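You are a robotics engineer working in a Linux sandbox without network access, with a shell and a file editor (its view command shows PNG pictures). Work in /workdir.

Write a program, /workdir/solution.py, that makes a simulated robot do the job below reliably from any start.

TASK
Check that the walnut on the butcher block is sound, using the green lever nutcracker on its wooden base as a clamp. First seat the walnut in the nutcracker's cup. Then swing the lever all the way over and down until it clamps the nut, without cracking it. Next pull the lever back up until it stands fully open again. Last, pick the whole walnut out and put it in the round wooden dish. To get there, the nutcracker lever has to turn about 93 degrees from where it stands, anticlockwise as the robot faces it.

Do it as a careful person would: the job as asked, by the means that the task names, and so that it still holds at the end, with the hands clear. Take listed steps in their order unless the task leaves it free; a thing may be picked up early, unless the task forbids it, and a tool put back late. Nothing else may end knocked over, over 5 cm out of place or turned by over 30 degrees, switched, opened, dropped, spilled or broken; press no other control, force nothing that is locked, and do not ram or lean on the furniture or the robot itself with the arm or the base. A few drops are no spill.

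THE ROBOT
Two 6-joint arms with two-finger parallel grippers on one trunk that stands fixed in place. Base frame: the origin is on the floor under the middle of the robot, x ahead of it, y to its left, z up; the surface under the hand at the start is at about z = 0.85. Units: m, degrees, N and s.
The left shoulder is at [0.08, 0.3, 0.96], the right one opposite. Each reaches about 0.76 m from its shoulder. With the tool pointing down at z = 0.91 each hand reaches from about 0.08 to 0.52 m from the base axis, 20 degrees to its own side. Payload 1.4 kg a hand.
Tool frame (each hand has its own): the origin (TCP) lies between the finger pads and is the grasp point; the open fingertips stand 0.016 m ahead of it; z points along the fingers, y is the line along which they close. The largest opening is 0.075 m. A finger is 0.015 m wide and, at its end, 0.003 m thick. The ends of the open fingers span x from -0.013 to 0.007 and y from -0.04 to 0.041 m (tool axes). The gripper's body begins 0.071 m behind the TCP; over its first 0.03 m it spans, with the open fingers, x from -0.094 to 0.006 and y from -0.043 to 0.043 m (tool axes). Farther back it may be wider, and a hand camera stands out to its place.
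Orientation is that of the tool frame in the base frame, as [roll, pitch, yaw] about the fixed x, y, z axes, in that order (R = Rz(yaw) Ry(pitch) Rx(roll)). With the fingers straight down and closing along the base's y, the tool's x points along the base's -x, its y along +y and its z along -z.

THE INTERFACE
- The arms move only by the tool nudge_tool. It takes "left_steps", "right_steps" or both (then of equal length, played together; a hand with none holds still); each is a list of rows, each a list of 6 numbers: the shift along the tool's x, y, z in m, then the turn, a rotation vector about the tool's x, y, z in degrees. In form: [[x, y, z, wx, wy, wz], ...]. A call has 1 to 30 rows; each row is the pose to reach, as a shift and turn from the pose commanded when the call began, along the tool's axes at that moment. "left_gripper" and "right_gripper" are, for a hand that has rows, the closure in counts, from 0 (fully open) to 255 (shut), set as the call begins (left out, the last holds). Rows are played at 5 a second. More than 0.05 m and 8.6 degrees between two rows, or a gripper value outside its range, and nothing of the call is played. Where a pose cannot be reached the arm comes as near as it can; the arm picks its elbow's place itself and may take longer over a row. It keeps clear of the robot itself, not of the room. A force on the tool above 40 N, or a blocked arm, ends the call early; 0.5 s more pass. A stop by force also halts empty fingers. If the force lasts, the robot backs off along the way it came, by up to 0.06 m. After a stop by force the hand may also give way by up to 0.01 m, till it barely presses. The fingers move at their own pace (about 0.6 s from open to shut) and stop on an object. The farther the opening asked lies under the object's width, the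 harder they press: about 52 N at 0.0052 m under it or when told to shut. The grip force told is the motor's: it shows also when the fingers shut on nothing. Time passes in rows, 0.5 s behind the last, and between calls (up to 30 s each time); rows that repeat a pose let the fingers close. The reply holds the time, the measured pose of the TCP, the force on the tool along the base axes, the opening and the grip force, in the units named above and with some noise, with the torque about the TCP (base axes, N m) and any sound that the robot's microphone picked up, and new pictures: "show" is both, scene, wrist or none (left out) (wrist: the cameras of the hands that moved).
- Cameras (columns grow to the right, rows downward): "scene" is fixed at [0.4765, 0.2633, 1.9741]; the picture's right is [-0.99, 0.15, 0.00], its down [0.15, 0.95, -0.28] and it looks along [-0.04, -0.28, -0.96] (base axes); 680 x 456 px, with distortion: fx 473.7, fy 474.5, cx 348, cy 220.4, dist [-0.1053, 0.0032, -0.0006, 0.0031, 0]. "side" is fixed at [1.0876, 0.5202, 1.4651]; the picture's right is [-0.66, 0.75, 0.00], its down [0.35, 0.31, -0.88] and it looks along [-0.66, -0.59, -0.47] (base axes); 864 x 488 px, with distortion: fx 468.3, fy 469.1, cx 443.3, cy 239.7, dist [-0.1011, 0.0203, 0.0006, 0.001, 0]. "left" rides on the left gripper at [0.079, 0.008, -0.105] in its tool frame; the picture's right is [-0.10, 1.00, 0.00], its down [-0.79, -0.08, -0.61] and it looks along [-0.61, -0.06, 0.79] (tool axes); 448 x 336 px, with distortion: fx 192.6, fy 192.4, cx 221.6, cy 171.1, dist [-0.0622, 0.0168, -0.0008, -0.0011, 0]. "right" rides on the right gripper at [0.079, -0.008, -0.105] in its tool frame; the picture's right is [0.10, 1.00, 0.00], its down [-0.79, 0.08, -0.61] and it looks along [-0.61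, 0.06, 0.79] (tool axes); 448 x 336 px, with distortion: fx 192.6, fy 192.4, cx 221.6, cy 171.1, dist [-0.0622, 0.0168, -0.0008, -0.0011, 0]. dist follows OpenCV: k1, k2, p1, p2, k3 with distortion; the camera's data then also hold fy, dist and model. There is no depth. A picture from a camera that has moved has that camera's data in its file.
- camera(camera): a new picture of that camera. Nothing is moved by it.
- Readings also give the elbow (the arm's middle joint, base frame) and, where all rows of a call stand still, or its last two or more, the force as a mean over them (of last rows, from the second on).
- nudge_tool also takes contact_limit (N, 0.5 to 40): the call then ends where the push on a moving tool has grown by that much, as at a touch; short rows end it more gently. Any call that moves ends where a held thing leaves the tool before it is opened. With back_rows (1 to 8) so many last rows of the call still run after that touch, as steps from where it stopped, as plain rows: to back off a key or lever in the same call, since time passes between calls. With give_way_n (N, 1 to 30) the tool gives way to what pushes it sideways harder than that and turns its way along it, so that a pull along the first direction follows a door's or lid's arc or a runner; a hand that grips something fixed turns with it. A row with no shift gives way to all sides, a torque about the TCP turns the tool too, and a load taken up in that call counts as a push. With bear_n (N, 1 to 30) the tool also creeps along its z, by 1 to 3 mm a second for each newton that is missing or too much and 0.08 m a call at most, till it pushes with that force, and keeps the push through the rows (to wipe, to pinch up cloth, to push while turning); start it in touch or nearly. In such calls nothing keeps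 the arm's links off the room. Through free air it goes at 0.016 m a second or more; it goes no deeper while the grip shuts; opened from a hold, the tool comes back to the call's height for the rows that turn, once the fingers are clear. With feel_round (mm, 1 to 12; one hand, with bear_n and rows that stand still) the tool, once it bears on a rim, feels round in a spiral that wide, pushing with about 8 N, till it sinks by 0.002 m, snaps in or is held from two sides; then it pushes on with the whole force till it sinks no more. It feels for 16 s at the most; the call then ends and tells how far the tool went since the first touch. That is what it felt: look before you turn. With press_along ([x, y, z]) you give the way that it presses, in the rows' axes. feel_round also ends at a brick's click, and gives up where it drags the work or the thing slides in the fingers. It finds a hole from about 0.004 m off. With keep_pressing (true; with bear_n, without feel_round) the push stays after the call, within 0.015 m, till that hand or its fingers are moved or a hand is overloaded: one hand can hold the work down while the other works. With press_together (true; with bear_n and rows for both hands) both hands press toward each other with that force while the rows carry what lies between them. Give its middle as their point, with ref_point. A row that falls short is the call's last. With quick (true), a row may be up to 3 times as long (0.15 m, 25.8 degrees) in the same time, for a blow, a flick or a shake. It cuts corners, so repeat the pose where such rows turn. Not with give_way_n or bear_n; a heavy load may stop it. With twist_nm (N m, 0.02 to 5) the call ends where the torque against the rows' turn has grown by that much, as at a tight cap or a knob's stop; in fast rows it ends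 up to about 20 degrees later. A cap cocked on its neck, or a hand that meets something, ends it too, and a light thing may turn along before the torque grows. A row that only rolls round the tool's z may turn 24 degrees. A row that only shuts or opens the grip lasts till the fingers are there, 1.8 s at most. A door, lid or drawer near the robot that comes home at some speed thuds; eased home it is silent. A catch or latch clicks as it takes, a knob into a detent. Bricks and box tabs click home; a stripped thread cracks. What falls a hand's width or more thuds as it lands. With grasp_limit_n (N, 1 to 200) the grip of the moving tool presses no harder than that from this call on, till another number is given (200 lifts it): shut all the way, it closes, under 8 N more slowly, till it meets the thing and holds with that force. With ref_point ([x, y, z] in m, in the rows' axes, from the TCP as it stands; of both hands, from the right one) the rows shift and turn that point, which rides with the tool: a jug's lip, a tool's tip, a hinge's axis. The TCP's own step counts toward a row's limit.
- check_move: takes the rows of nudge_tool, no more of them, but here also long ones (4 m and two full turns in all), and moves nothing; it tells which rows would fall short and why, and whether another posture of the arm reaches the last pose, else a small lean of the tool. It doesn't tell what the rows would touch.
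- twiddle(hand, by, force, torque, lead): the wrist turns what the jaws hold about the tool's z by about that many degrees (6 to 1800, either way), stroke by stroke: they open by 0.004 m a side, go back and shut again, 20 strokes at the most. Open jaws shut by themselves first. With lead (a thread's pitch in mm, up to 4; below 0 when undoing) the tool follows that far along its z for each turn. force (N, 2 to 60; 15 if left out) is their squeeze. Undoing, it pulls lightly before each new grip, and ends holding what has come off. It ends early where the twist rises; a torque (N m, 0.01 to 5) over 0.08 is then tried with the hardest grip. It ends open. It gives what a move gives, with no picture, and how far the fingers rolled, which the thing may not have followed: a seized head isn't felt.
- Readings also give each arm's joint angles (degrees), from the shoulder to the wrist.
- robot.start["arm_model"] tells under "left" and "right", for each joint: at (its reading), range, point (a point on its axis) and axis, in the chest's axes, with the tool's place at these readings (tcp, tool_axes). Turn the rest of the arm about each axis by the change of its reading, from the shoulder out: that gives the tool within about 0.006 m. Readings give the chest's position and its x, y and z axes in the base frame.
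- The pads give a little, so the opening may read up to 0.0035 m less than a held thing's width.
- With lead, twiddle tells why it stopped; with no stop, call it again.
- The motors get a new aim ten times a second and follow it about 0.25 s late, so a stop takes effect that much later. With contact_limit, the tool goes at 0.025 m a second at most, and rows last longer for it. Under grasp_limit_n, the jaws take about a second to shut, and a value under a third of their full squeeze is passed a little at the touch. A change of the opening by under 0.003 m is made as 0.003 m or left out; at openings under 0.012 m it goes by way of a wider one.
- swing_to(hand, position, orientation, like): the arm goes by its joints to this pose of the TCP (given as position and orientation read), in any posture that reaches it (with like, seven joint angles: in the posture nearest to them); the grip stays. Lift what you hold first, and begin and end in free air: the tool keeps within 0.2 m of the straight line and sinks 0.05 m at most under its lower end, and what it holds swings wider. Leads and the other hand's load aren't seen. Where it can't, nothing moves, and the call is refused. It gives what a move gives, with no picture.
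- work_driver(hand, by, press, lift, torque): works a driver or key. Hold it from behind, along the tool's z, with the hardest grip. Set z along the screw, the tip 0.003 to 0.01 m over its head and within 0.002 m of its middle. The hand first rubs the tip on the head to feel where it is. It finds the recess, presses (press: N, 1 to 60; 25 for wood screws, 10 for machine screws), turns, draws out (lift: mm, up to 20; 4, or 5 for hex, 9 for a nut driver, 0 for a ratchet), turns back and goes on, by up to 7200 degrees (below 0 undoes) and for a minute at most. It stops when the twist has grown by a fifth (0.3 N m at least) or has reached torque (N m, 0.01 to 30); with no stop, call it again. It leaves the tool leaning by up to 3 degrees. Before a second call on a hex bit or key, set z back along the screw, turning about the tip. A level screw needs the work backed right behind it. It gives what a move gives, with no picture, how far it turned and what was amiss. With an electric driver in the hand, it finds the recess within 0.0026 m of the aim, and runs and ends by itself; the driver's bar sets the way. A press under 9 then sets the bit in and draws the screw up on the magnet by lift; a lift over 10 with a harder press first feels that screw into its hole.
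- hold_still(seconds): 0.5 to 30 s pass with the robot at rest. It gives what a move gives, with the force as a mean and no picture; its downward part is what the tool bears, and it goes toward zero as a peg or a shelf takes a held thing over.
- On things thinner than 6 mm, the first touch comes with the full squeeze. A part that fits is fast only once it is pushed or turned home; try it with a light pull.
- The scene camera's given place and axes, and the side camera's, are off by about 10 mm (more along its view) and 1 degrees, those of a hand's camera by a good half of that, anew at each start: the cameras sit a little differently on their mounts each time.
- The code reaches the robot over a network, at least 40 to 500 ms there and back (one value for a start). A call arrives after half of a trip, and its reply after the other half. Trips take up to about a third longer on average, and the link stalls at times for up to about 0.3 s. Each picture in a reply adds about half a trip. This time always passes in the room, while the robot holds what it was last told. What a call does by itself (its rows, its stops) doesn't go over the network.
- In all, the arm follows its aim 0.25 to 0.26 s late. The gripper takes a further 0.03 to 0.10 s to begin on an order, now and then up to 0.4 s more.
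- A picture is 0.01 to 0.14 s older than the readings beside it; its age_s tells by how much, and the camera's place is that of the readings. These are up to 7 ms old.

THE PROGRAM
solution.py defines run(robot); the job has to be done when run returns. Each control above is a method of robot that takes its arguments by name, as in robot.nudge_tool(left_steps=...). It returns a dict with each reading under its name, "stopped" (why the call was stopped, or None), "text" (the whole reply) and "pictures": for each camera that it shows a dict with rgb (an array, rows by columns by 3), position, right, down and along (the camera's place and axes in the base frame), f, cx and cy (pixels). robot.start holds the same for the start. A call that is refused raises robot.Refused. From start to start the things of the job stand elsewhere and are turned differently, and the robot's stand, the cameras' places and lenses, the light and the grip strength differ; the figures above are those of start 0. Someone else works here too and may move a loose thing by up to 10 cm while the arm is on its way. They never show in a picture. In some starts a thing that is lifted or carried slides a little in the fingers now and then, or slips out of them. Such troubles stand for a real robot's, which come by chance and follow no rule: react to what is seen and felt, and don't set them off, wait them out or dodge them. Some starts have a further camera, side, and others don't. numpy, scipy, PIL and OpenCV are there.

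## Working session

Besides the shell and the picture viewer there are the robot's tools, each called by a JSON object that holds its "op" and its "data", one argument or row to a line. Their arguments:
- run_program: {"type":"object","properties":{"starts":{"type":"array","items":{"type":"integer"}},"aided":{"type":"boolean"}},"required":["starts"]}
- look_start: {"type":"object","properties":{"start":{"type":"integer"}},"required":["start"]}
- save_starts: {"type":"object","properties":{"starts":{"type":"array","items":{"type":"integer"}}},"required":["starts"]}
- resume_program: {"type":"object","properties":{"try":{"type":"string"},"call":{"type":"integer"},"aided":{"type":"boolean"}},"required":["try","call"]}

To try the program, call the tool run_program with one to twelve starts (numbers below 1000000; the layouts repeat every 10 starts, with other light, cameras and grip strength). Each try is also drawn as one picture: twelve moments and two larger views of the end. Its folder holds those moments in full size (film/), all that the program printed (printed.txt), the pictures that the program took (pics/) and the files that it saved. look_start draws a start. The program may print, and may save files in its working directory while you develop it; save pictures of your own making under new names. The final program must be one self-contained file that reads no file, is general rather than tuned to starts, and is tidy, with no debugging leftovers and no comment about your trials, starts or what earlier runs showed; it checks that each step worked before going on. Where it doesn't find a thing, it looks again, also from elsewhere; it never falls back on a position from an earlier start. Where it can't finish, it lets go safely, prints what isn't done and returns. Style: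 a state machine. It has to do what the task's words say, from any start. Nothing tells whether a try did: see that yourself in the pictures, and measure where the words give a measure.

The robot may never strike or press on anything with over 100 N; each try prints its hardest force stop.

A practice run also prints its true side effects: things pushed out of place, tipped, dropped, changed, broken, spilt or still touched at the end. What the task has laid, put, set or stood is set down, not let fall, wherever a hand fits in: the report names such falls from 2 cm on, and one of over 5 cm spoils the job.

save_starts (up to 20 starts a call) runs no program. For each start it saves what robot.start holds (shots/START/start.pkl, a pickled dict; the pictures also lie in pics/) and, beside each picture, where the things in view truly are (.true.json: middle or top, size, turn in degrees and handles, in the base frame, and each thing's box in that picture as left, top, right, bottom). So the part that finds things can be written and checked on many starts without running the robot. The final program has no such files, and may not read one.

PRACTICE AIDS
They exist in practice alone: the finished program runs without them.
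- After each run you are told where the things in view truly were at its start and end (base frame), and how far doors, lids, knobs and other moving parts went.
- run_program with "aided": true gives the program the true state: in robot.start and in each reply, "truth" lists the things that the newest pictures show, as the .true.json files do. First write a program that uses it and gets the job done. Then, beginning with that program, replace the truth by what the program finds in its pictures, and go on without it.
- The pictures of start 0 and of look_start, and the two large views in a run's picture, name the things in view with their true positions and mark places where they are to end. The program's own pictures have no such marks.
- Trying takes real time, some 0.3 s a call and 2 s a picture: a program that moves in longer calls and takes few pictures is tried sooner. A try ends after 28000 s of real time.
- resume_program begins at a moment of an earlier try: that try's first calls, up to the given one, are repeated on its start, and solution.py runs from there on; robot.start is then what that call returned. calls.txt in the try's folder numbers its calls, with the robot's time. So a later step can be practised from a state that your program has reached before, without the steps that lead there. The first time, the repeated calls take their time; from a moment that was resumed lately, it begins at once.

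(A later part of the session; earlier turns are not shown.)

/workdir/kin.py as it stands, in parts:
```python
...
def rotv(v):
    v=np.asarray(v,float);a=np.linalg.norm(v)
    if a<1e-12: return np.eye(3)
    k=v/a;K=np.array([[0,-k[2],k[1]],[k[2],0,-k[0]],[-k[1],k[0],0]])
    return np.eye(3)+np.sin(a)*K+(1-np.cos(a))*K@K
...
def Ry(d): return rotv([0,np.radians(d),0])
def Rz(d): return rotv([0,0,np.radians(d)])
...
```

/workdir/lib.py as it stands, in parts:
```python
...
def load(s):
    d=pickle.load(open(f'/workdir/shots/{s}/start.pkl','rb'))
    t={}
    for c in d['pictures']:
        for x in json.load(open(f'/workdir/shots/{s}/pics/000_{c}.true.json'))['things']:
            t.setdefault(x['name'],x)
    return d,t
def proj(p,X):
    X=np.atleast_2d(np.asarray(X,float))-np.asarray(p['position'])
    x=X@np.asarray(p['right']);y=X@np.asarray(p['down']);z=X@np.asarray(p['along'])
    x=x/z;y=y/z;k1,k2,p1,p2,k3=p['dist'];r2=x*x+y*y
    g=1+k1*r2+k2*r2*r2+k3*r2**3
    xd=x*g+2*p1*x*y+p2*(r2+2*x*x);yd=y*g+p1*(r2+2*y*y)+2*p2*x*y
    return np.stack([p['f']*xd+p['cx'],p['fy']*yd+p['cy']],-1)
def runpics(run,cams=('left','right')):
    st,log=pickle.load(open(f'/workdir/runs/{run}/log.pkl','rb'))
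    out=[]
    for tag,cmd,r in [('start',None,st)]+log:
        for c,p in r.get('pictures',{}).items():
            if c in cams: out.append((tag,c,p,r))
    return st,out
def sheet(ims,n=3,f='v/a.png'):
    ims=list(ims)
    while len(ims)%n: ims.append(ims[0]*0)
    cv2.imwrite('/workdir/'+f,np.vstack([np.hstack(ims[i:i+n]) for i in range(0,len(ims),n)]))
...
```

View /workdir/v/a.png

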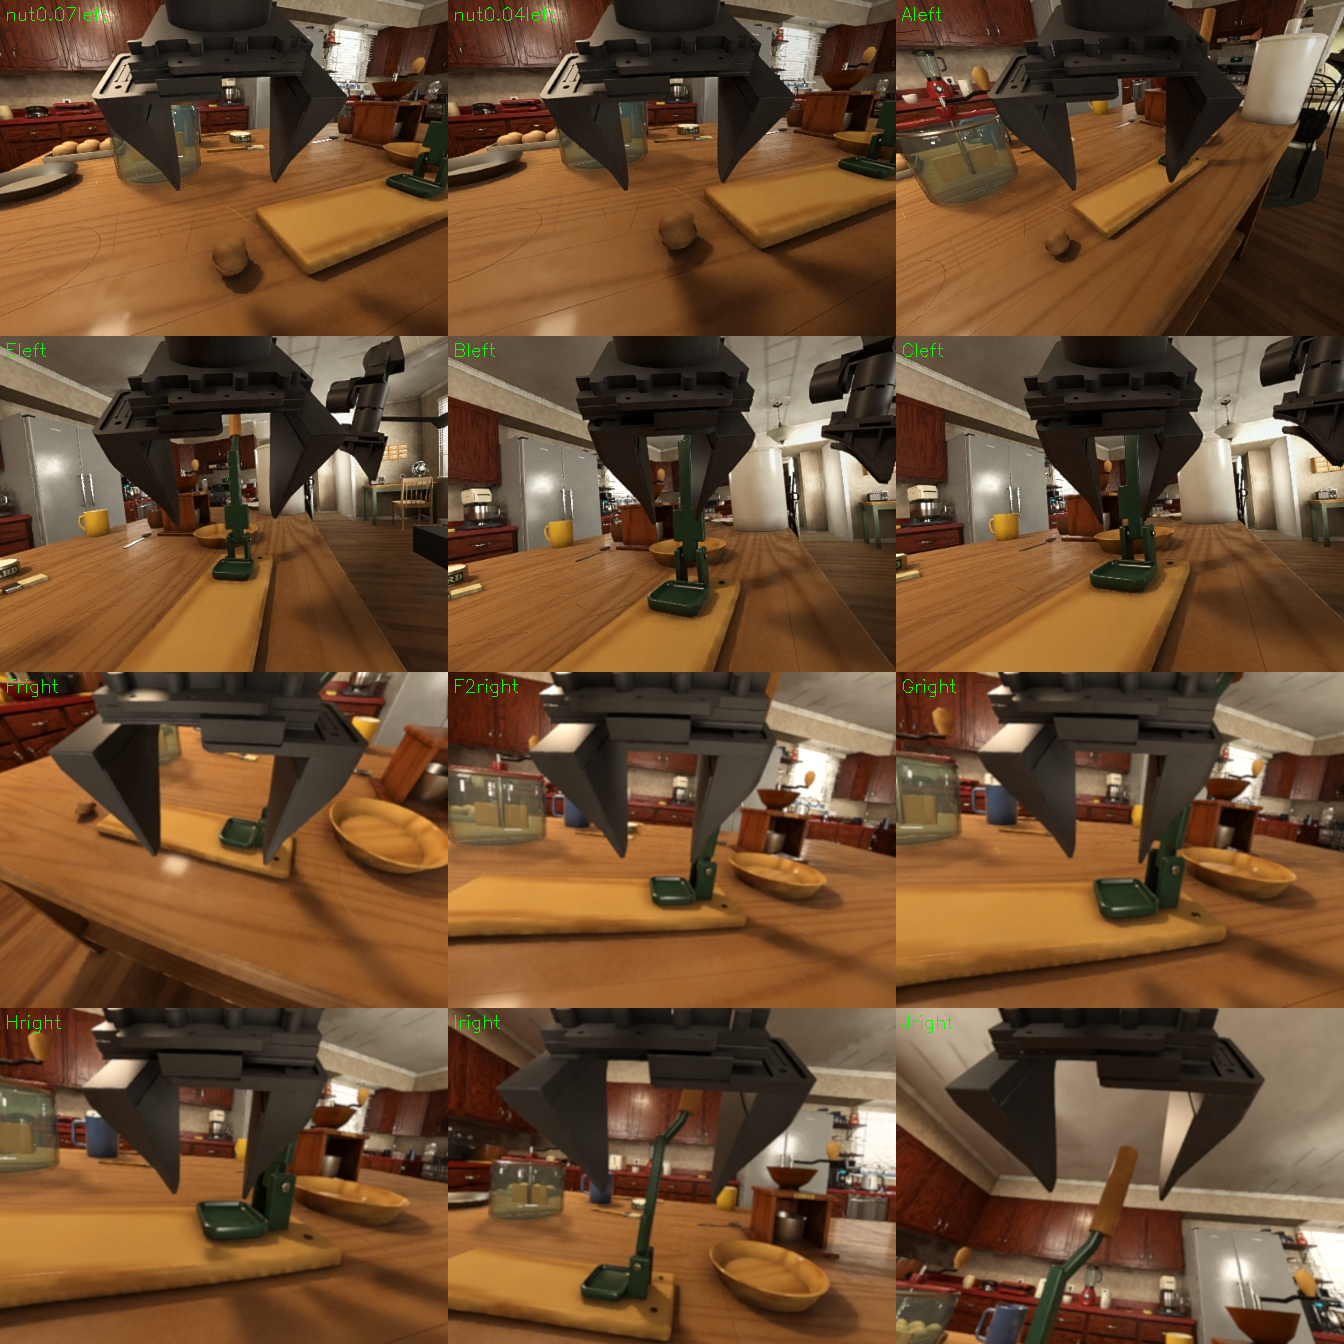

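```bash
cd /workdir; python3 -c "
from lib import *
ims=[]
for run,tg in [('003_start11','nut0.04'),('003_start4','nut0.07'),('003_start5','G'),('003_start5','nut0.04')]:
  st,P=runpics(run)
  for tag,c,p,r in P:
    if tag!=tg: continue
    im=p['rgb'][::-1,::-1][100:]
    L=np.log(cv2.GaussianBlur(im.astype(np.float32),(0,0),.8)+6)
    a=L[...,1]-L[...,0];b=L[...,2]-L[...,1]
    n=lambda x,w:cv2.cvtColor(np.clip(128+(x-np.median(x[150:]))*128/w,0,255).astype(np.uint8),cv2.COLOR_GRAY2BGR)
    ims+=[im[:,:,::-1],n(a,.25),n(b,.4)]
sheet(ims)
"
```

```text
(no output)
```

View /workdir/v/a.png

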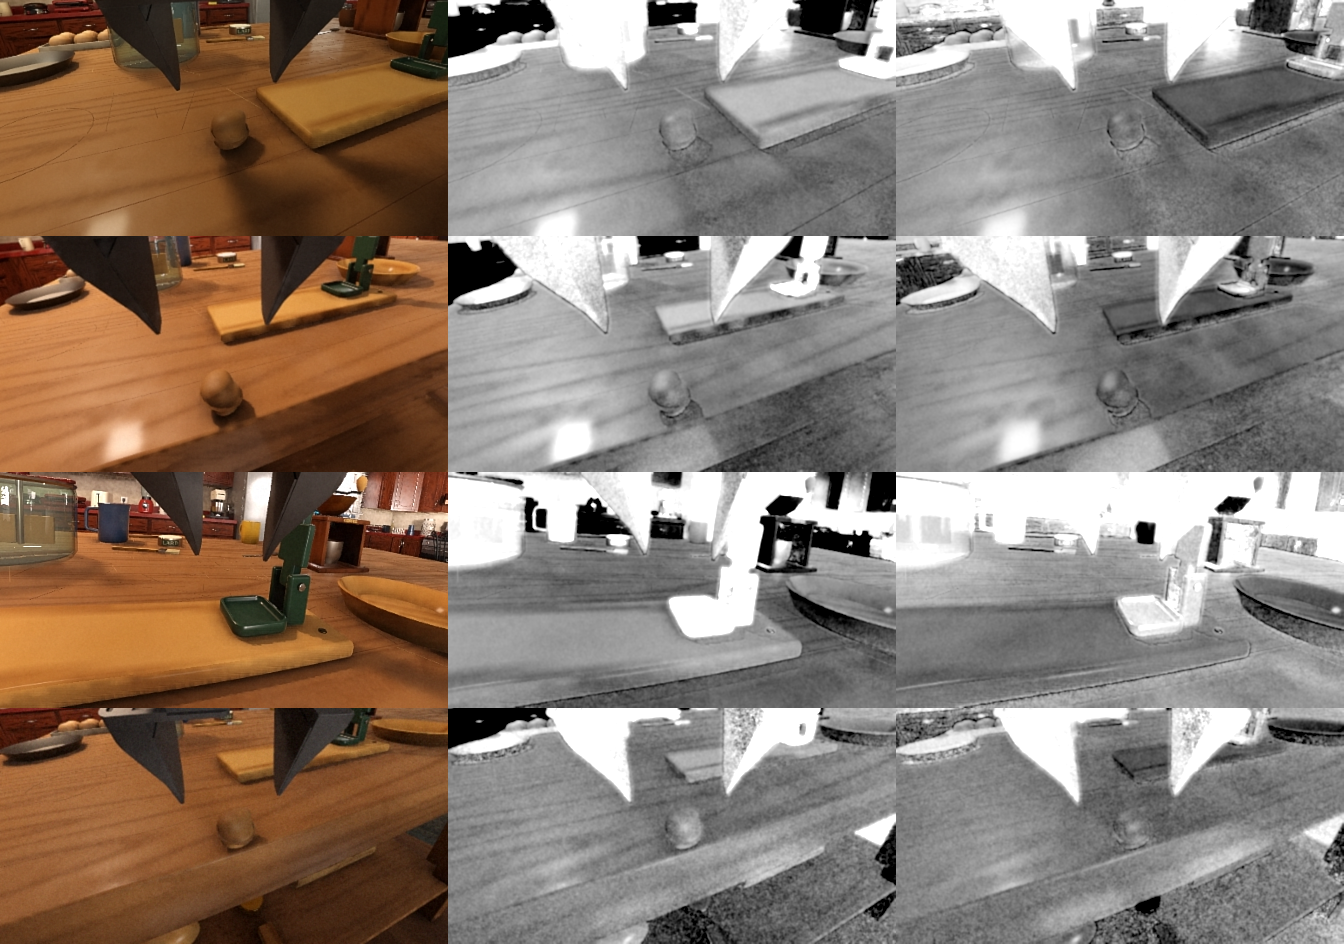

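```bash
cd /workdir; python3 -c "
from lib import *
ims=[]
def hue(im):
    f=cv2.GaussianBlur(im.astype(np.float32),(0,0),1.0);R,G,B=f[...,0],f[...,1],f[...,2]
    return np.degrees(np.arctan2(np.sqrt(3)*(G-B),2*R-G-B))
n=lambda x,w:cv2.cvtColor(np.clip(128+(x-np.median(x[100:]))*128/w,0,255).astype(np.uint8),cv2.COLOR_GRAY2BGR)
for run,tg in [('003_start11','nut0.04'),('003_start4','nut0.07'),('003_start5','G'),('003_start5','nut0.04'),('003_start11','H'),('003_start4','B')]:
  st,P=runpics(run)
  for tag,c,p,r in P:
    if tag!=tg: continue
    im=p['rgb'][::-1,::-1][100:]
    ims+=[n(hue(im),10)]
for s in [0,1,3,6,8,9]:
    d,t=load(s);p=d['pictures']['scene'];u,v=proj(p,[.54,.0,.86])[0].astype(int)
    im=cv2.getRectSubPix(p['rgb'],(448,300),(float(u),float(v)))
    ims+=[n(hue(im),10)]
cv2.imwrite('v/a.png',np.vstack([np.hstack(ims[i:i+3]) for i in range(0,12,3)]))
"
```

```text
(no output)
```

View /workdir/v/a.png

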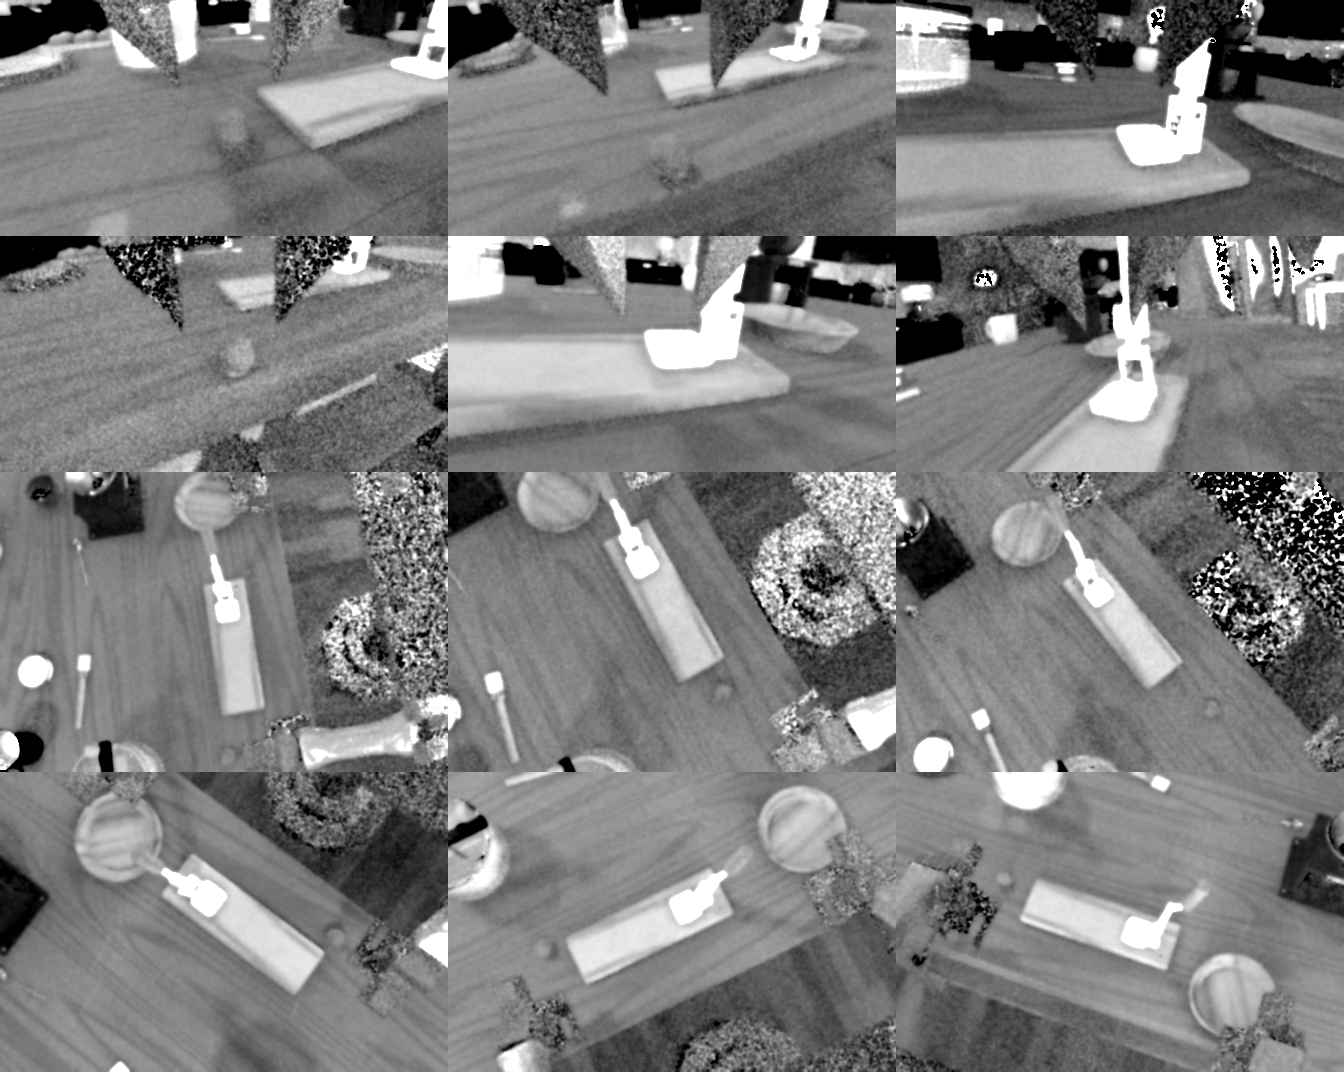

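```bash
cd /workdir; cat > fit.py <<'EOF'
import numpy as np, cv2, itertools
from kin import *
TABLE=0.85
def ramp(x,a,b): return np.clip((x-a)/(b-a),0,1)
class View:
    def __init__(s,pic):
        s.rgb=np.asarray(pic['rgb']);s.h,s.w=s.rgb.shape[:2]
        u,_,v=np.linalg.svd(np.array([pic['right'],pic['down'],pic['along']],float).T)
        s.T=pose(pic['position'],u@v)
        s.f=np.array([pic['f'],pic.get('fy',pic['f'])]);s.c=np.array([pic['cx'],pic['cy']]);s.dist=np.array(pic.get('dist',np.zeros(5)),float)
        s.img=cv2.GaussianBlur(s.rgb.astype(np.float32),(0,0),0.7)
        s.log=np.log(s.img+8)
        r,g,b=np.moveaxis(cv2.GaussianBlur(s.img,(0,0),0.6),-1,0)
        s.hue=np.degrees(np.arctan2(np.sqrt(3)*(g-b),2*r-g-b))
        s.wood=ramp((r-b)/(r+b+10),.2,.35)*ramp(s.hue,8,15)*ramp(s.hue,60,50)
        s.green=ramp((g-np.maximum(r,b))/(g+10),0,.12)
        s.grey=ramp((np.maximum(r,g)-b)/(np.maximum(r,g)+10),.45,.3)*ramp(s.green,.8,.3)*ramp(g,150,100)
    def px(s,C):
        x=C[...,0]/C[...,2];y=C[...,1]/C[...,2];k1,k2,p1,p2,k3=s.dist;r2=np.minimum(x*x+y*y,3.0)
        g=1+r2*(k1+r2*(k2+r2*k3))
        return np.stack([x*g+2*p1*x*y+p2*(r2+2*x*x),y*g+p1*(r2+2*y*y)+2*p2*x*y],-1)*s.f+s.c
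    def at(s,m,uv):
        sh=uv.shape[:-1];uv=uv.reshape(-1,2).astype(np.float32);n=len(uv);pad=-n%256
        uv=np.vstack([uv,np.zeros((pad,2),np.float32)]).reshape(-1,256,2)
        o=cv2.remap(m,uv,None,cv2.INTER_LINEAR,borderMode=cv2.BORDER_REPLICATE)
        return o.reshape((-1,)+m.shape[2:])[:n].reshape(sh+m.shape[2:])
    def inside(s,uv,m=3): return (uv[...,0]>m)&(uv[...,1]>m)&(uv[...,0]<s.w-1-m)&(uv[...,1]<s.h-1-m)
def pose(p=(0,0,0),R=np.eye(3)):
    T=np.eye(4);T[:3,:3]=R;T[:3,3]=p;return T
def inv(T): return pose(-T[:3,:3].T@T[:3,3],T[:3,:3].T)
def app(T,X): return np.asarray(X)@T[:3,:3].T+T[:3,3]
def box(x,y,z): return np.array(list(itertools.product(x,y,z)),float)
def rbox(x,y,z,r,e):
    """box with corner radius r (about z) and edge radius e"""
    out=[]
    for zz,sh in((z[0],e),(z[0]+.3*e,.3*e),(z[0]+e,0),(z[1]-e,0),(z[1]-.3*e,.3*e),(z[1],e)):
        for k,(cx,cy) in enumerate(((x[1]-r,y[1]-r),(x[0]+r,y[1]-r),(x[0]+r,y[0]+r),(x[1]-r,y[0]+r))):
            a=np.radians(90*k+np.array([0,30,60,90]));out.append(np.c_[cx+(r-sh)*np.cos(a),cy+(r-sh)*np.sin(a),0*a+zz])
    return np.vstack(out)
def rod(a,b,r):
    a=np.array(a,float);b=np.array(b,float);n=np.cross(b-a,[0,1,0]);n/=np.linalg.norm(n)
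    t=np.arange(12)*np.pi/6;ring=r*(np.outer(np.cos(t),n)+np.outer(np.sin(t),[0,1,0]))
    return np.vstack([a+ring,b+ring])
DIM=dict(hb=.016,be=.004,ca=.026,cb=.027,cr=.009,ct=.027,ce=.002,pw=.011,pi=.009,po=.016,pt=.066,L=.16,bt=.006,bw=.008,j0=.02,j1=.058,jn0=-.008,jn1=0.,jw=.015,r2=.19,n2=.023,rr=.006,b0=-.08,b1=.24,bh=.05,cx=0.)
def cracker(ang=95,D=DIM):
    g=D;Lv=pose((-.038,0,.055),Ry(-ang))
    P=[('board',rbox((g['b0'],g['b1']),(-g['bh'],g['bh']),(0,g['hb']),g['be']+1e-4,g['be'])),
       ('green',rbox((g['cx']-g['ca'],g['cx']+g['ca']),(-g['cb'],g['cb']),(g['hb'],g['ct']),g['cr'],g['ce']))]
    P+=[('green',box((-.038-g['pw'],-.038+g['pw']),(s*g['pi'],s*g['po']),(g['hb'],g['pt']))) for s in(-1,1)]
    P+=[('green',app(Lv,V)) for V in(box((-.008,g['L']),(-g['bw'],g['bw']),(-g['bt'],g['bt'])),box((g['j0'],g['j1']),(-g['jw'],g['jw']),(g['jn0'],g['jn1'])),rod((g['L']-.003,0,0),(g['r2'],0,g['n2']),g['rr']))]
    P+=[('hide',app(Lv,rod((.189,0,.023),(.268,0,.033),.012)))]
    return P
def hand_parts(op):
    P=[]
    for s in(-1,1):
        g=op/2
        P.append(('hide',np.vstack([box((-.012,.010),(s*(g-.003),s*(g+.006)),(.020,)),box((-.09,.010),(s*(g-.003),s*(g+.034)),(-.06,-.075))])))
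    P.append(('hide',box((-.094,.010),(-.048,.048),(-.052,-.1))))
    return P
def outline(v,parts,T,gap=4.,hidden=()):
    """silhouette samples of convex parts; T: object->camera. returns (part, i, j, t), points, pixels, normals"""
    hulls=[];S=[]
    for k,(kind,V) in enumerate(list(parts)+list(hidden)):
        C=app(T,V) if k<len(parts) else V
        if (C[:,2]>.02).sum()<3: hulls.append(None);continue
        C2=C.copy();C2[:,2]=np.maximum(C[:,2],.01)
        xy=(C2[:,:2]/C2[:,2:]*v.f[0]).astype(np.float32);idx=cv2.convexHull(xy,returnPoints=False)[:,0]
        a=xy[idx];e=np.roll(a,-1,0)-a;ln=np.linalg.norm(e,axis=1)+1e-9;n=np.c_[e[:,1],-e[:,0]]/ln[:,None]
        if ((a-a.mean(0))*n).sum()<0: n=-n
        hulls.append((n,(a*n).sum(1)))
        if kind=='hide': continue
        cum=np.r_[0,np.cumsum(np.minimum(ln,600))];at=np.arange(gap/2,cum[-1],gap);i=np.searchsorted(cum,at)-1;t=(at-cum[i])/(cum[i+1]-cum[i])
        ia,ib=idx[i],np.roll(idx,-1)[i];za,zb=np.maximum(C[ia,2],.04),np.maximum(C[ib,2],.04);t=t*za/(t*za+(1-t)*zb)
        S.append((k,ia,ib,t,n[i],V[ia]+(V[ib]-V[ia])*t[:,None]))
    out=[]
    kinds=[p[0] for p in list(parts)+list(hidden)]
    for k,ia,ib,t,n,X in S:
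        C=app(T,X);ok=C[:,2]>.03;C[~ok,2]=1;xy=C[:,:2]/C[:,2:]*v.f[0];ok&=np.linalg.norm(xy,axis=1)<1.65*v.f[0]
        for j,h in enumerate(hulls):
            if j==k or h is None or kinds[j]=='board': continue
            ok&=((xy+n*2.5)@h[0].T-h[1]).max(1)>(0 if kinds[j]==kinds[k] else 1)
            if kinds[j]!=kinds[k]: ok&=(xy@h[0].T-h[1]).max(1)>2
        uv=v.px(C);tn=v.px(C+np.c_[-n[:,1],n[:,0],0*t]*1e-4)-uv;tn/=np.linalg.norm(tn,axis=1)[:,None]+1e-12
        ok&=v.inside(uv)
        out.append(np.c_[0*t+k,ia,ib,t,X,uv,tn[:,1],-tn[:,0]][ok])
    o=np.vstack(out) if out else np.zeros((0,11))
    return dict(ref=o[:,:4],X=o[:,4:7],uv=o[:,7:9],n=o[:,9:11],kind=np.array([kinds[int(k)] for k in o[:,0]]))
def contrast(v,kind,a,b):
    """how much a (inside) and b (outside) look like the two sides of such an edge"""
    out=np.zeros(a.shape[:-1],np.float32)
    for k in set(kind):
        m=kind==k;i,o=a[m],b[m]
        if k=='green': out[m]=np.clip(v.at(v.green,i)-v.at(v.green,o),0,1)
        elif k=='board': out[m]=ramp(v.at(v.hue,i)-v.at(v.hue,o),.5,4)*v.at(v.wood,i)*v.at(v.wood,o)
        elif k=='finger': out[m]=np.clip(v.at(v.grey,i)-v.at(v.grey,o),0,1)
    return out
def find_edges(v,o,reach):
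    t=np.arange(-reach-1,reach+1.01,.5);P=o['uv'][:,None]+o['n'][:,None]*t[None,:,None];n=o['n'][:,None]
    d=v.at(v.img,P+n*.75)-v.at(v.img,P-n*.75);mag=np.linalg.norm(d,axis=-1)
    b=o['kind']=='board'
    mag[b]=np.maximum(v.at(v.hue,(P-n*.75)[b])-v.at(v.hue,(P+n*.75)[b]),0) if b.any() else 0
    gate=contrast(v,o['kind'],P-n*2,P+n*2)
    peak=np.zeros_like(gate,bool);peak[:,1:-1]=(mag[:,1:-1]>=mag[:,2:])&(mag[:,1:-1]>mag[:,:-2])
    sc=peak*gate*np.sqrt(mag)*np.exp(-.5*(t/(reach+1))**2)
    j=np.clip(sc.argmax(1),1,len(t)-2);i=np.arange(len(j));l,c,r=mag[i,j-1],mag[i,j],mag[i,j+1]
    return t[j]+np.clip(.25*(r-l)/(2*c-l-r+1e-6),-.25,.25),gate[i,j]*(sc[i,j]>0)
def twist(x): return pose(x[:3],rotv(x[3:]))
def fit(v,parts,T0,about,sig,hidden=(),search=0,reaches=(8,6,4,3,2,2),x0=None):
    """T0: object->camera guess. the correction x turns and shifts the object in the frame 'about' (given as about->camera)"""
    Ti=inv(about)@T0;make=lambda x:about@twist(x)@Ti
    x=np.zeros(6) if x0 is None else x0.copy();W=np.diag(1/np.asarray(sig,float)**2) if np.ndim(sig)==1 else np.linalg.inv(sig)
    def jac(x,X):
        u0=v.px(app(make(x),X));return u0,np.stack([(v.px(app(make(x+1e-5*e),X))-u0)/1e-5 for e in np.eye(6)],-1)
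    if search:
        o=outline(v,parts,make(x),6,hidden);u0,J=jac(x,o['X'])
        tries=np.random.default_rng(0).standard_normal((search,6))@np.linalg.cholesky(np.linalg.inv(W)).T;tries[0]=0
        for shrink,wid in((1,6),(.35,4),(.15,3)):
            cand=x+tries*shrink;U=u0[:,None]+np.einsum('nik,ck->nci',J,cand-x0 if x0 is not None else cand);n=o['n'][:,None]
            sc=(contrast(v,o['kind'],U-n*wid*.6,U+n*wid)*v.inside(U)).sum(0)-.5*np.einsum('ci,ij,cj->c',cand,W,cand)
            x=cand[sc.argmax()]
    for reach in reaches:
        o=outline(v,parts,make(x),3,hidden)
        if len(o['X'])<10: return None
        d,g=find_edges(v,o,reach);target=o['uv']+o['n']*d[:,None]
        for _ in range(4):
            u,J=jac(x,o['X']);A=np.einsum('ni,nik->nk',o['n'],J);e=((target-u)*o['n']).sum(1)
            w=g/(1+(e/(.3*reach))**2)**2*np.where(o['kind']=='board',.3,.6)
            H=A.T@(A*w[:,None])+W;x=x+np.linalg.solve(H,A.T@(w*e)-W@x)
    return dict(T=make(x),x=x,cov=np.linalg.inv(H),o=o,target=target,e=e,g=g,w=w,good=(g>.3)&(abs(e)<1.2))
def show(v,res,k=2,crop=None):
    im=cv2.resize((255*(v.rgb[:,:,::-1]/255.)**.7).astype(np.uint8),None,fx=k,fy=k,interpolation=cv2.INTER_CUBIC)
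    for r in res:
        if r is None: continue
        for u,gd in zip(r['o']['uv'],r['good']): cv2.circle(im,tuple((((u+.5)*k-.5)*16).astype(int)),12,(255,255,0) if gd else (255,0,255),-1,cv2.LINE_AA,4)
    return im
def read_pose(r,h): return pose(r[h+'_position'],Rot.from_euler('xyz',r[h+'_orientation'],degrees=True).as_matrix())
EOF
cat > t1.py <<'EOF'
from lib import *
from fit import *
import time,sys
np.set_printoptions(precision=1,suppress=True,linewidth=150)
ims=[]
for run,cy in [('003_start4',-.03),('003_start11',-.13),('003_start5',-.08)]:
    st,P=runpics(run)
    N=pose((.54,cy,TABLE),Rz(90))
    for tag,h,p,r in P:
        if tag in('start','J'): continue
        v=View(p);H=read_pose(r,h);t0=time.time()
        hid=[(k,app(inv(v.T)@H,V)) for k,V in hand_parts(r[h+'_opening'])]
        res=fit(v,cracker(),inv(v.T)@N,inv(v.T)@pose(H[:3,3]),[.008]*3+[.05]*3,hid,search=1500)
        if res is None: continue
        x=-res['x'];sd=np.sqrt(np.diag(res['cov']))
        print(run[4:],h,'%-8s'%tag,x[:3]*1000,np.degrees(x[3:]),'sd',sd[:3]*1000,np.degrees(sd[3:]),res['good'].sum(),len(res['good']),'%.2f'%(time.time()-t0))
        if tag in('C','G','I') and run!='003_start4': ims.append(show(v,[res])[:400,110:780][::-1,::-1])
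sheet(ims,2)
EOF
python3 t1.py
```

```text
start4 left nut0.11  [ 3.9 -8.8 -0.5] [ 0.4  0.1 -1. ] sd [4.8 3.3 5.5] [0.8 1.4 0.9] 82 188 0.15
start4 left nut0.07  [ 2.1 -5.8  3.9] [ 0.7 -2.9 -1.2] sd [4.3 2.7 5.1] [0.6 1.1 0.9] 74 175 0.10
start4 left nut0.04  [-0.6 -2.4  6.1] [ 1.1 -2.8 -2.7] sd [5.  2.7 4.7] [0.6 1.2 1. ] 43 126 0.09
start4 left A        [-1.8 -4.9  4.9] [-0.6 -2.2 -2.2] sd [2.  3.6 6. ] [0.8 1.3 0.7] 103 180 0.10
start4 left E        [-9.3 -1.   4.5] [-0.4 -2.6 -1.2] sd [1.4 5.5 1.7] [0.7 0.6 0.6] 104 227 0.12
start4 left B        [-8.4  1.2  4. ] [ 2.8 -2.  -2.5] sd [2.4 4.  1.9] [1.5 0.9 1.3] 47 199 0.14
start4 left C        [ -8.6 -11.4   4.8] [-0.3 -3.6 -1.3] sd [1.7 2.3 1.8] [1.  0.9 1.3] 67 200 0.12
start4 right K        [-1.3  0.   2.2] [ 3.5 -0.4  0.8] sd [6.9 4.7 7. ] [0.7 1.7 0.7] 53 93 0.07
start4 right F        [-3.3  6.9 -2.3] [3.4 1.1 0.1] sd [6.3 5.7 6.4] [1.3 2.  1.2] 62 126 0.08
start4 right F2       [-12.2   8.9  -2.8] [4.9 1.8 2.7] sd [3.6 4.5 3.1] [0.8 2.  1.1] 104 259 0.13
start4 right G        [-11.2  15.5  -4.9] [ 3.6 -3.9 -0.4] sd [2.  2.9 1.9] [0.6 0.7 0.9] 122 316 0.14
start4 right H        [-6.2  1.6 -2.4] [ 3.3 -3.3  1.3] sd [1.4 2.7 1.6] [0.6 0.8 0.8] 149 307 0.14
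start4 right I        [-2.1  8.8  6.1] [ 3.  -1.1  2.1] sd [5.8 1.9 3.3] [0.3 1.4 0.7] 87 294 0.13
start11 left nut0.11  [-10.4   3.9  12.6] [-3.5 -3.8  0.1] sd [1.5 1.  3.4] [0.5 0.4 0.3] 159 249 0.11
start11 left nut0.07  [-8.2  6.7  6.3] [-4.2 -4.8 -0.4] sd [2.2 1.7 4.6] [0.7 0.8 0.4] 122 213 0.10
start11 left nut0.04  [-5.   5.5  4.9] [-4.4 -4.7 -1.1] sd [2.1 2.1 3.5] [0.5 1.1 0.3] 111 191 0.08
start11 left A        [-0.3 -0.   4.5] [-3.3 -3.1  1.1] sd [5.1 5.5 6.9] [1.5 1.8 1.1] 54 77 0.06
start11 left E        [-8.2  0.2 11.4] [-2.8 -3.3  0.6] sd [1.  4.3 1.1] [0.7 0.4 0.4] 135 228 0.11
start11 left B        [-9.8  5.9 13.2] [-2.5 -1.6  0.4] sd [1.2 2.8 1.7] [1.  0.6 0.9] 103 207 0.11
start11 left C        [-10.    7.8  12.5] [-2.7 -1.8  0.3] sd [1.  2.2 1.3] [0.9 0.7 1. ] 100 200 0.10
start11 right K        [-2.7 -5.5 -4.2] [-0.3  2.3 -3.6] sd [5.6 4.1 5.9] [0.8 1.2 0.7] 68 125 0.08
start11 right F        [ 1.5 -7.9 -5.9] [-2.6  2.2 -4.1] sd [3.7 4.3 5.3] [0.9 1.6 0.9] 65 149 0.08
start11 right F2       [  4.7  -9.2 -11.7] [-3.7  2.5 -4.3] sd [1.5 4.3 2. ] [0.5 0.7 0.8] 155 255 0.15
start11 right G        [-7.  -9.7 -4.3] [-1.4  0.5 -1.1] sd [1.  2.2 1.9] [0.9 1.1 1. ] 180 291 0.16
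start11 right H        [ -2.4 -14.7  -7.8] [-1.4  0.4 -1.3] sd [1.  1.8 1.4] [0.9 1.1 1.1] 159 269 0.14
start11 right I        [  8.6 -11.4 -10.7] [-0.7  4.8 -1.2] sd [1.4 0.8 2.6] [0.2 0.8 0.3] 174 343 0.14
start5 left nut0.11  [-2.   1.3  1.3] [-0.7 -0.8 -0.1] sd [5.  6.6 6. ] [0.7 1.1 0.9] 75 132 0.07
start5 left nut0.07  [-0.8  0.6  2. ] [-0.6 -1.2 -0.2] sd [5.3 7.1 5.7] [0.7 1.1 1. ] 66 117 0.07
start5 left nut0.04  [-0.   0.7  3.2] [-0.5 -1.2 -0.2] sd [5.8 6.9 4.4] [0.5 0.9 1. ] 63 105 0.08
start5 left A        [-2.3  9.4  2.6] [ 0.7 -1.3  1.3] sd [3.5 2.8 5.4] [0.9 1.3 0.7] 78 95 0.07
start5 left E        [-1.2  7.9  7. ] [0.9 1.3 1.1] sd [1.  4.4 1.2] [0.6 0.5 0.4] 130 233 0.11
start5 left B        [-4.7  6.2  0.9] [ 1.3 -0.2  0.8] sd [1.8 4.1 2. ] [1.  1.2 0.8] 72 187 0.10
start5 left C        [-4.   9.2  1.9] [0.8 0.1 0.9] sd [1.1 3.2 1.5] [0.9 1.2 0.8] 77 198 0.11
start5 right K        [ 0.3  1.1 -2. ] [-1.2  0.7 -0.6] sd [4.8 2.8 6.3] [0.6 1.1 0.6] 87 92 0.07
start5 right F        [ 2.5 -1.1 -1.9] [-1.1  0.2 -0.1] sd [2.3 3.9 3.8] [0.9 1.  0.8] 105 138 0.07
start5 right F2       [3.7 3.6 0.8] [-2.1 -0.2 -1.1] sd [1.2 2.6 1.1] [0.4 0.5 0.6] 223 296 0.13
start5 right G        [0.  9.6 5.3] [-1.4  1.9  0. ] sd [0.6 1.3 1.2] [0.5 0.7 0.6] 216 328 0.14
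start5 right H        [0.7 5.6 1.5] [-1.4  0.5 -0.1] sd [0.8 1.2 1.1] [0.5 0.7 0.6] 216 311 0.14
start5 right I        [-2.9  6.1 -0.3] [-1.6  0.5 -1.5] sd [1.8 0.8 2.2] [0.2 0.6 0.4] 161 325 0.14
```

View /workdir/v/a.png

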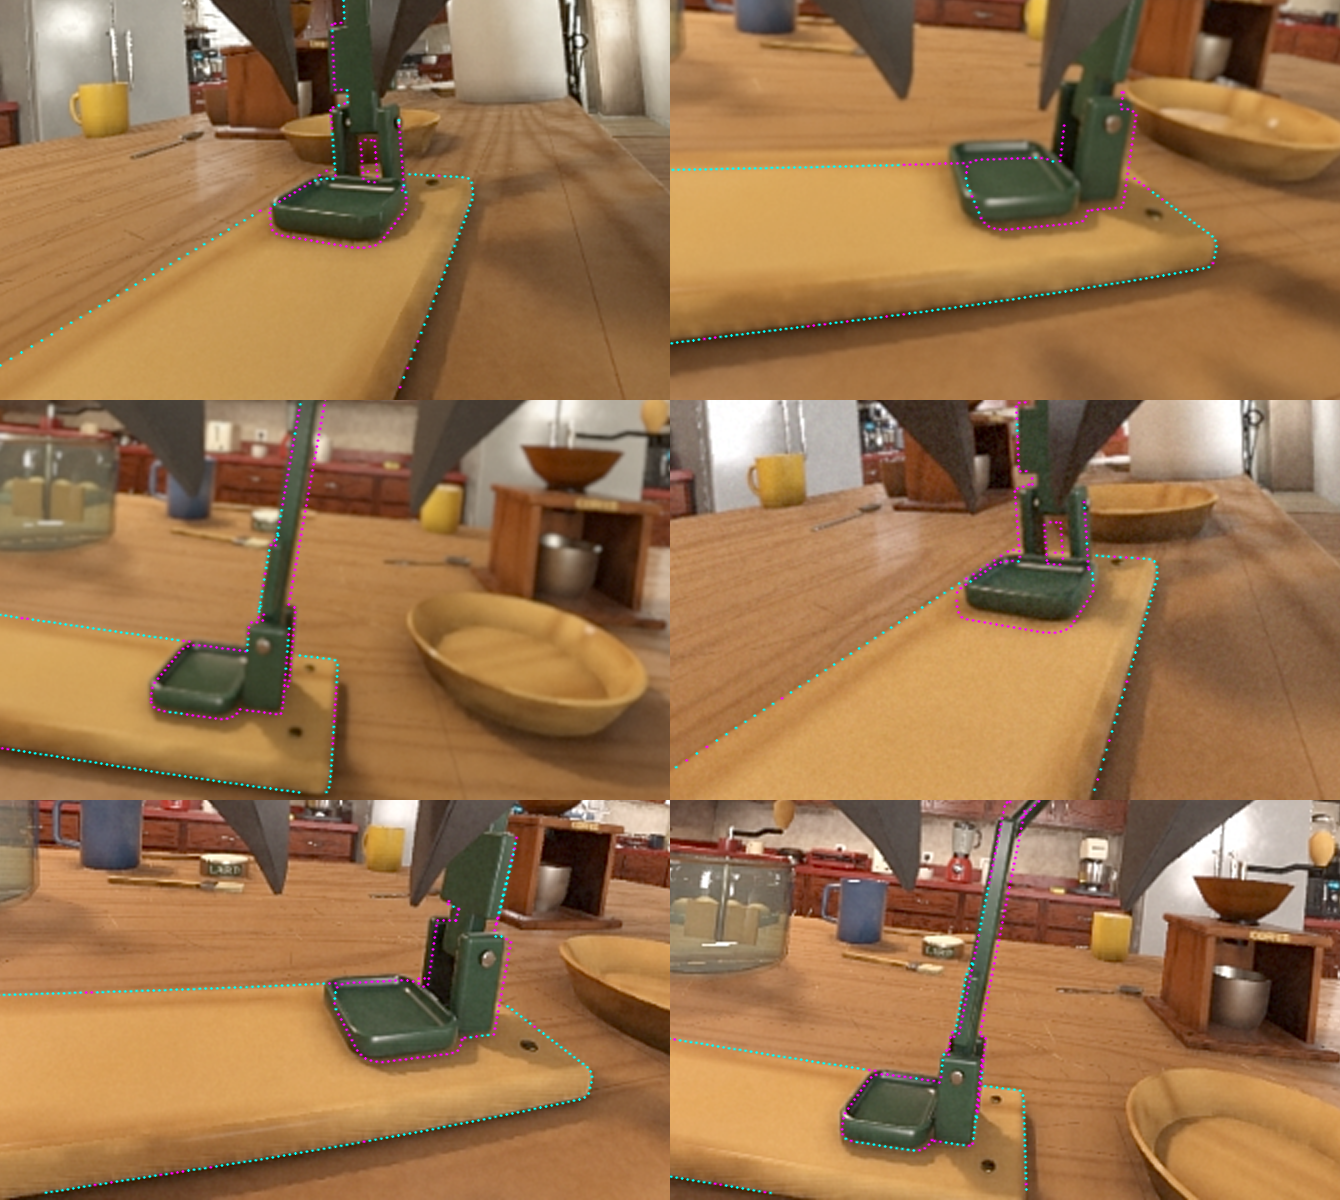

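```bash
cd /workdir; python3 - <<'EOF'
import re
s=open('fit.py').read()
s=s.replace("(-g['cb'],g['cb']),(g['hb'],g['ct'])","(-g['cb'],g['cb']),(g['c0'],g['ct'])")
s=s.replace("DIM=dict(hb=.016,be=.004,ca=.026,cb=.027,cr=.009,ct=.027,ce=.002,pw=.011,pi=.009,po=.016,","DIM=dict(hb=.016,be=.004,c0=.018,ca=.025,cb=.027,cr=.009,ct=.029,ce=.002,pw=.010,pi=.009,po=.015,l0=-.008,")
s=s.replace("box((-.008,g['L'])","box((g['l0'],g['L'])")
open('fit.py','w').write(s)
EOF
cat > t2.py <<'EOF'
from lib import *
from fit import *
import fit as F, pickle
np.set_printoptions(precision=1,suppress=True,linewidth=150)
V=[]
for run,cy in [('003_start4',-.03),('003_start11',-.13),('003_start5',-.08),('002_start4',-.03)]:
    st,P=runpics(run)
    N=pose((.54,cy,TABLE),Rz(90))
    for tag,h,p,r in P:
        if tag in('start','J','K','each2'): continue
        v=View(p);H=read_pose(r,h)
        hid=[(k,app(inv(v.T)@H,W)) for k,W in hand_parts(r[h+'_opening'])]
        V.append([v,inv(v.T)@N,inv(v.T)@pose(H[:3,3]),[.010]*3+[.06]*3,hid,None])
for s in range(20):
    d,t=load(s);N=pose((.54,t['nutcracker cup']['top'][1],TABLE),Rz(90))
    for c in('side','scene'):
        v=View(d['pictures'][c]);V.append([v,inv(v.T)@N,np.eye(4),[.012]*3+[.016]*3,[],None])
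D=dict(DIM);keys=[k for k in D if k not in('b0','b1','bh','pt')]
for it in range(7):
    parts=cracker(95,D);dP=[cracker(95,{**D,k:D[k]+1e-4}) for k in keys]
    S=np.eye(len(keys))/.004**2;g=np.zeros(len(keys));tot=[]
    for u in V:
        v,T0,ab,sig,hid,x0=u
        res=fit(v,parts,T0,ab,sig,hid,search=1500 if it<3 else 0,x0=None if it<3 else x0,reaches=(8,6,4,3) if it<3 else (3,2))
        if res is None: continue
        u[5]=res['x'];o=res['o'];T=res['T'];k,i,j,t=o['ref'].T;k=k.astype(int);i=i.astype(int);j=j.astype(int)
        if res['good'].mean()<.3: continue
        off=np.r_[0,np.cumsum([len(p[1]) for p in parts])]
        def pts(P):
            A=np.vstack([p[1] for p in P]);return A[off[k]+i]*(1-t[:,None])+A[off[k]+j]*t[:,None]
        u0=v.px(app(T,o['X']))
        B=np.stack([((v.px(app(T,pts(P)))-u0)*o['n']).sum(1)/1e-4 for P in dP],1)
        A=np.stack([((v.px(app(ab@twist(res['x']+1e-5*e)@inv(ab)@T0,o['X']))-u0)*o['n']).sum(1)/1e-5 for e in np.eye(6)],1)
        e=((res['target']-u0)*o['n']).sum(1);w=res['g']/(1+(e/(1.5 if it<4 else .8))**2)**2*.5
        W=np.diag(1/np.array(sig)**2);Haa=np.linalg.inv(A.T@(A*w[:,None])+W);Hab=A.T@(B*w[:,None])
        S+=B.T@(B*w[:,None])-Hab.T@Haa@Hab;g+=B.T@(w*e)-Hab.T@Haa@(A.T@(w*e)-W@res['x']);tot.append(res['good'].mean())
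    dd=np.linalg.solve(S,g)
    for k,x in zip(keys,dd): D[k]+=x
    print(it,len(tot),np.mean(tot).round(3),{k:round(float(D[k])*1000,1) for k in keys} if it in(0,3,6) else '')
print(np.sqrt(np.diag(np.linalg.inv(S)))*1000)
pickle.dump(D,open('dim.pkl','wb'))
EOF
time python3 t2.py
```

```text
0 82 0.582 {'hb': 15.8, 'be': 5.0, 'c0': 18.1, 'ca': 24.7, 'cb': 26.4, 'cr': 8.5, 'ct': 28.6, 'ce': 2.3, 'pw': 9.9, 'pi': 10.0, 'po': 14.6, 'l0': -6.9, 'L': 154.7, 'bt': 5.7, 'bw': 7.6, 'j0': 19.1, 'j1': 56.9, 'jn0': -7.3, 'jn1': -0.5, 'jw': 15.8, 'r2': 188.4, 'n2': 25.4, 'rr': 5.6, 'cx': -0.2}
1 84 0.588 
2 84 0.595 
3 84 0.592 {'hb': 14.8, 'be': 6.3, 'c0': 17.6, 'ca': 24.3, 'cb': 26.3, 'cr': 8.2, 'ct': 28.7, 'ce': 5.6, 'pw': 9.6, 'pi': 11.0, 'po': 13.8, 'l0': -6.8, 'L': 146.6, 'bt': 5.4, 'bw': 7.2, 'j0': 17.1, 'j1': 55.2, 'jn0': -6.2, 'jn1': -2.5, 'jw': 17.8, 'r2': 186.2, 'n2': 28.6, 'rr': 4.8, 'cx': -0.2}
4 84 0.589 
5 84 0.59 
6 84 0.591 {'hb': 14.4, 'be': 6.1, 'c0': 17.9, 'ca': 24.2, 'cb': 26.2, 'cr': 7.5, 'ct': 28.6, 'ce': 5.6, 'pw': 9.8, 'pi': 11.1, 'po': 13.5, 'l0': -6.7, 'L': 145.4, 'bt': 5.4, 'bw': 7.1, 'j0': 17.1, 'j1': 54.8, 'jn0': -5.9, 'jn1': -2.9, 'jw': 18.1, 'r2': 185.4, 'n2': 29.8, 'rr': 4.6, 'cx': -0.1}
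[0.4 0.4 0.6 0.2 0.2 0.8 0.6 1.  0.4 0.3 0.3 0.5 0.8 0.2 0.2 0.7 0.6 0.4 0.5 0.3 3.4 2.5 0.2 0.2]
real	0m33.959s
user	0m31.140s
sys	0m2.098s
```

```bash
cd /workdir; cat > t3.py <<'EOF'
from lib import *
from fit import *
import pickle
D=pickle.load(open('dim.pkl','rb'))
ims=[]
for run,cy,tg in [('003_start4',-.03,'C'),('003_start11',-.13,'G'),('003_start5',-.08,'I')]:
    st,P=runpics(run)
    N=pose((.54,cy,TABLE),Rz(90))
    for tag,h,p,r in P:
        if tag!=tg: continue
        v=View(p);H=read_pose(r,h)
        hid=[(k,app(inv(v.T)@H,V)) for k,V in hand_parts(r[h+'_opening'])]
        res=fit(v,cracker(95,D),inv(v.T)@N,inv(v.T)@pose(H[:3,3]),[.008]*3+[.05]*3,hid,search=1500)
        u=v.px(app(res['T'],[-.02,0,.04]))*4;c=lambda im:cv2.getRectSubPix(im,(440,480),(float(u[0]),float(u[1])))[::-1,::-1]
        ims.append((c(show(v,[res],4)),c(cv2.cvtColor(cv2.resize((v.green*255).astype(np.uint8),None,fx=4,fy=4),cv2.COLOR_GRAY2BGR))))
        g=res['o']['kind']=='green';print(res['g'][g].mean(),res['g'][~g].mean(),np.median(abs(res['e'][g])))
sheet([a for a,b in ims]+[b for a,b in ims],3)
EOF
python3 t3.py
```

```text
0.41365 0.61846256 1.0170282482833648
0.45844743 0.66586524 0.5577442388965455
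0.39979848 0.8306254 1.6482151626513013
```

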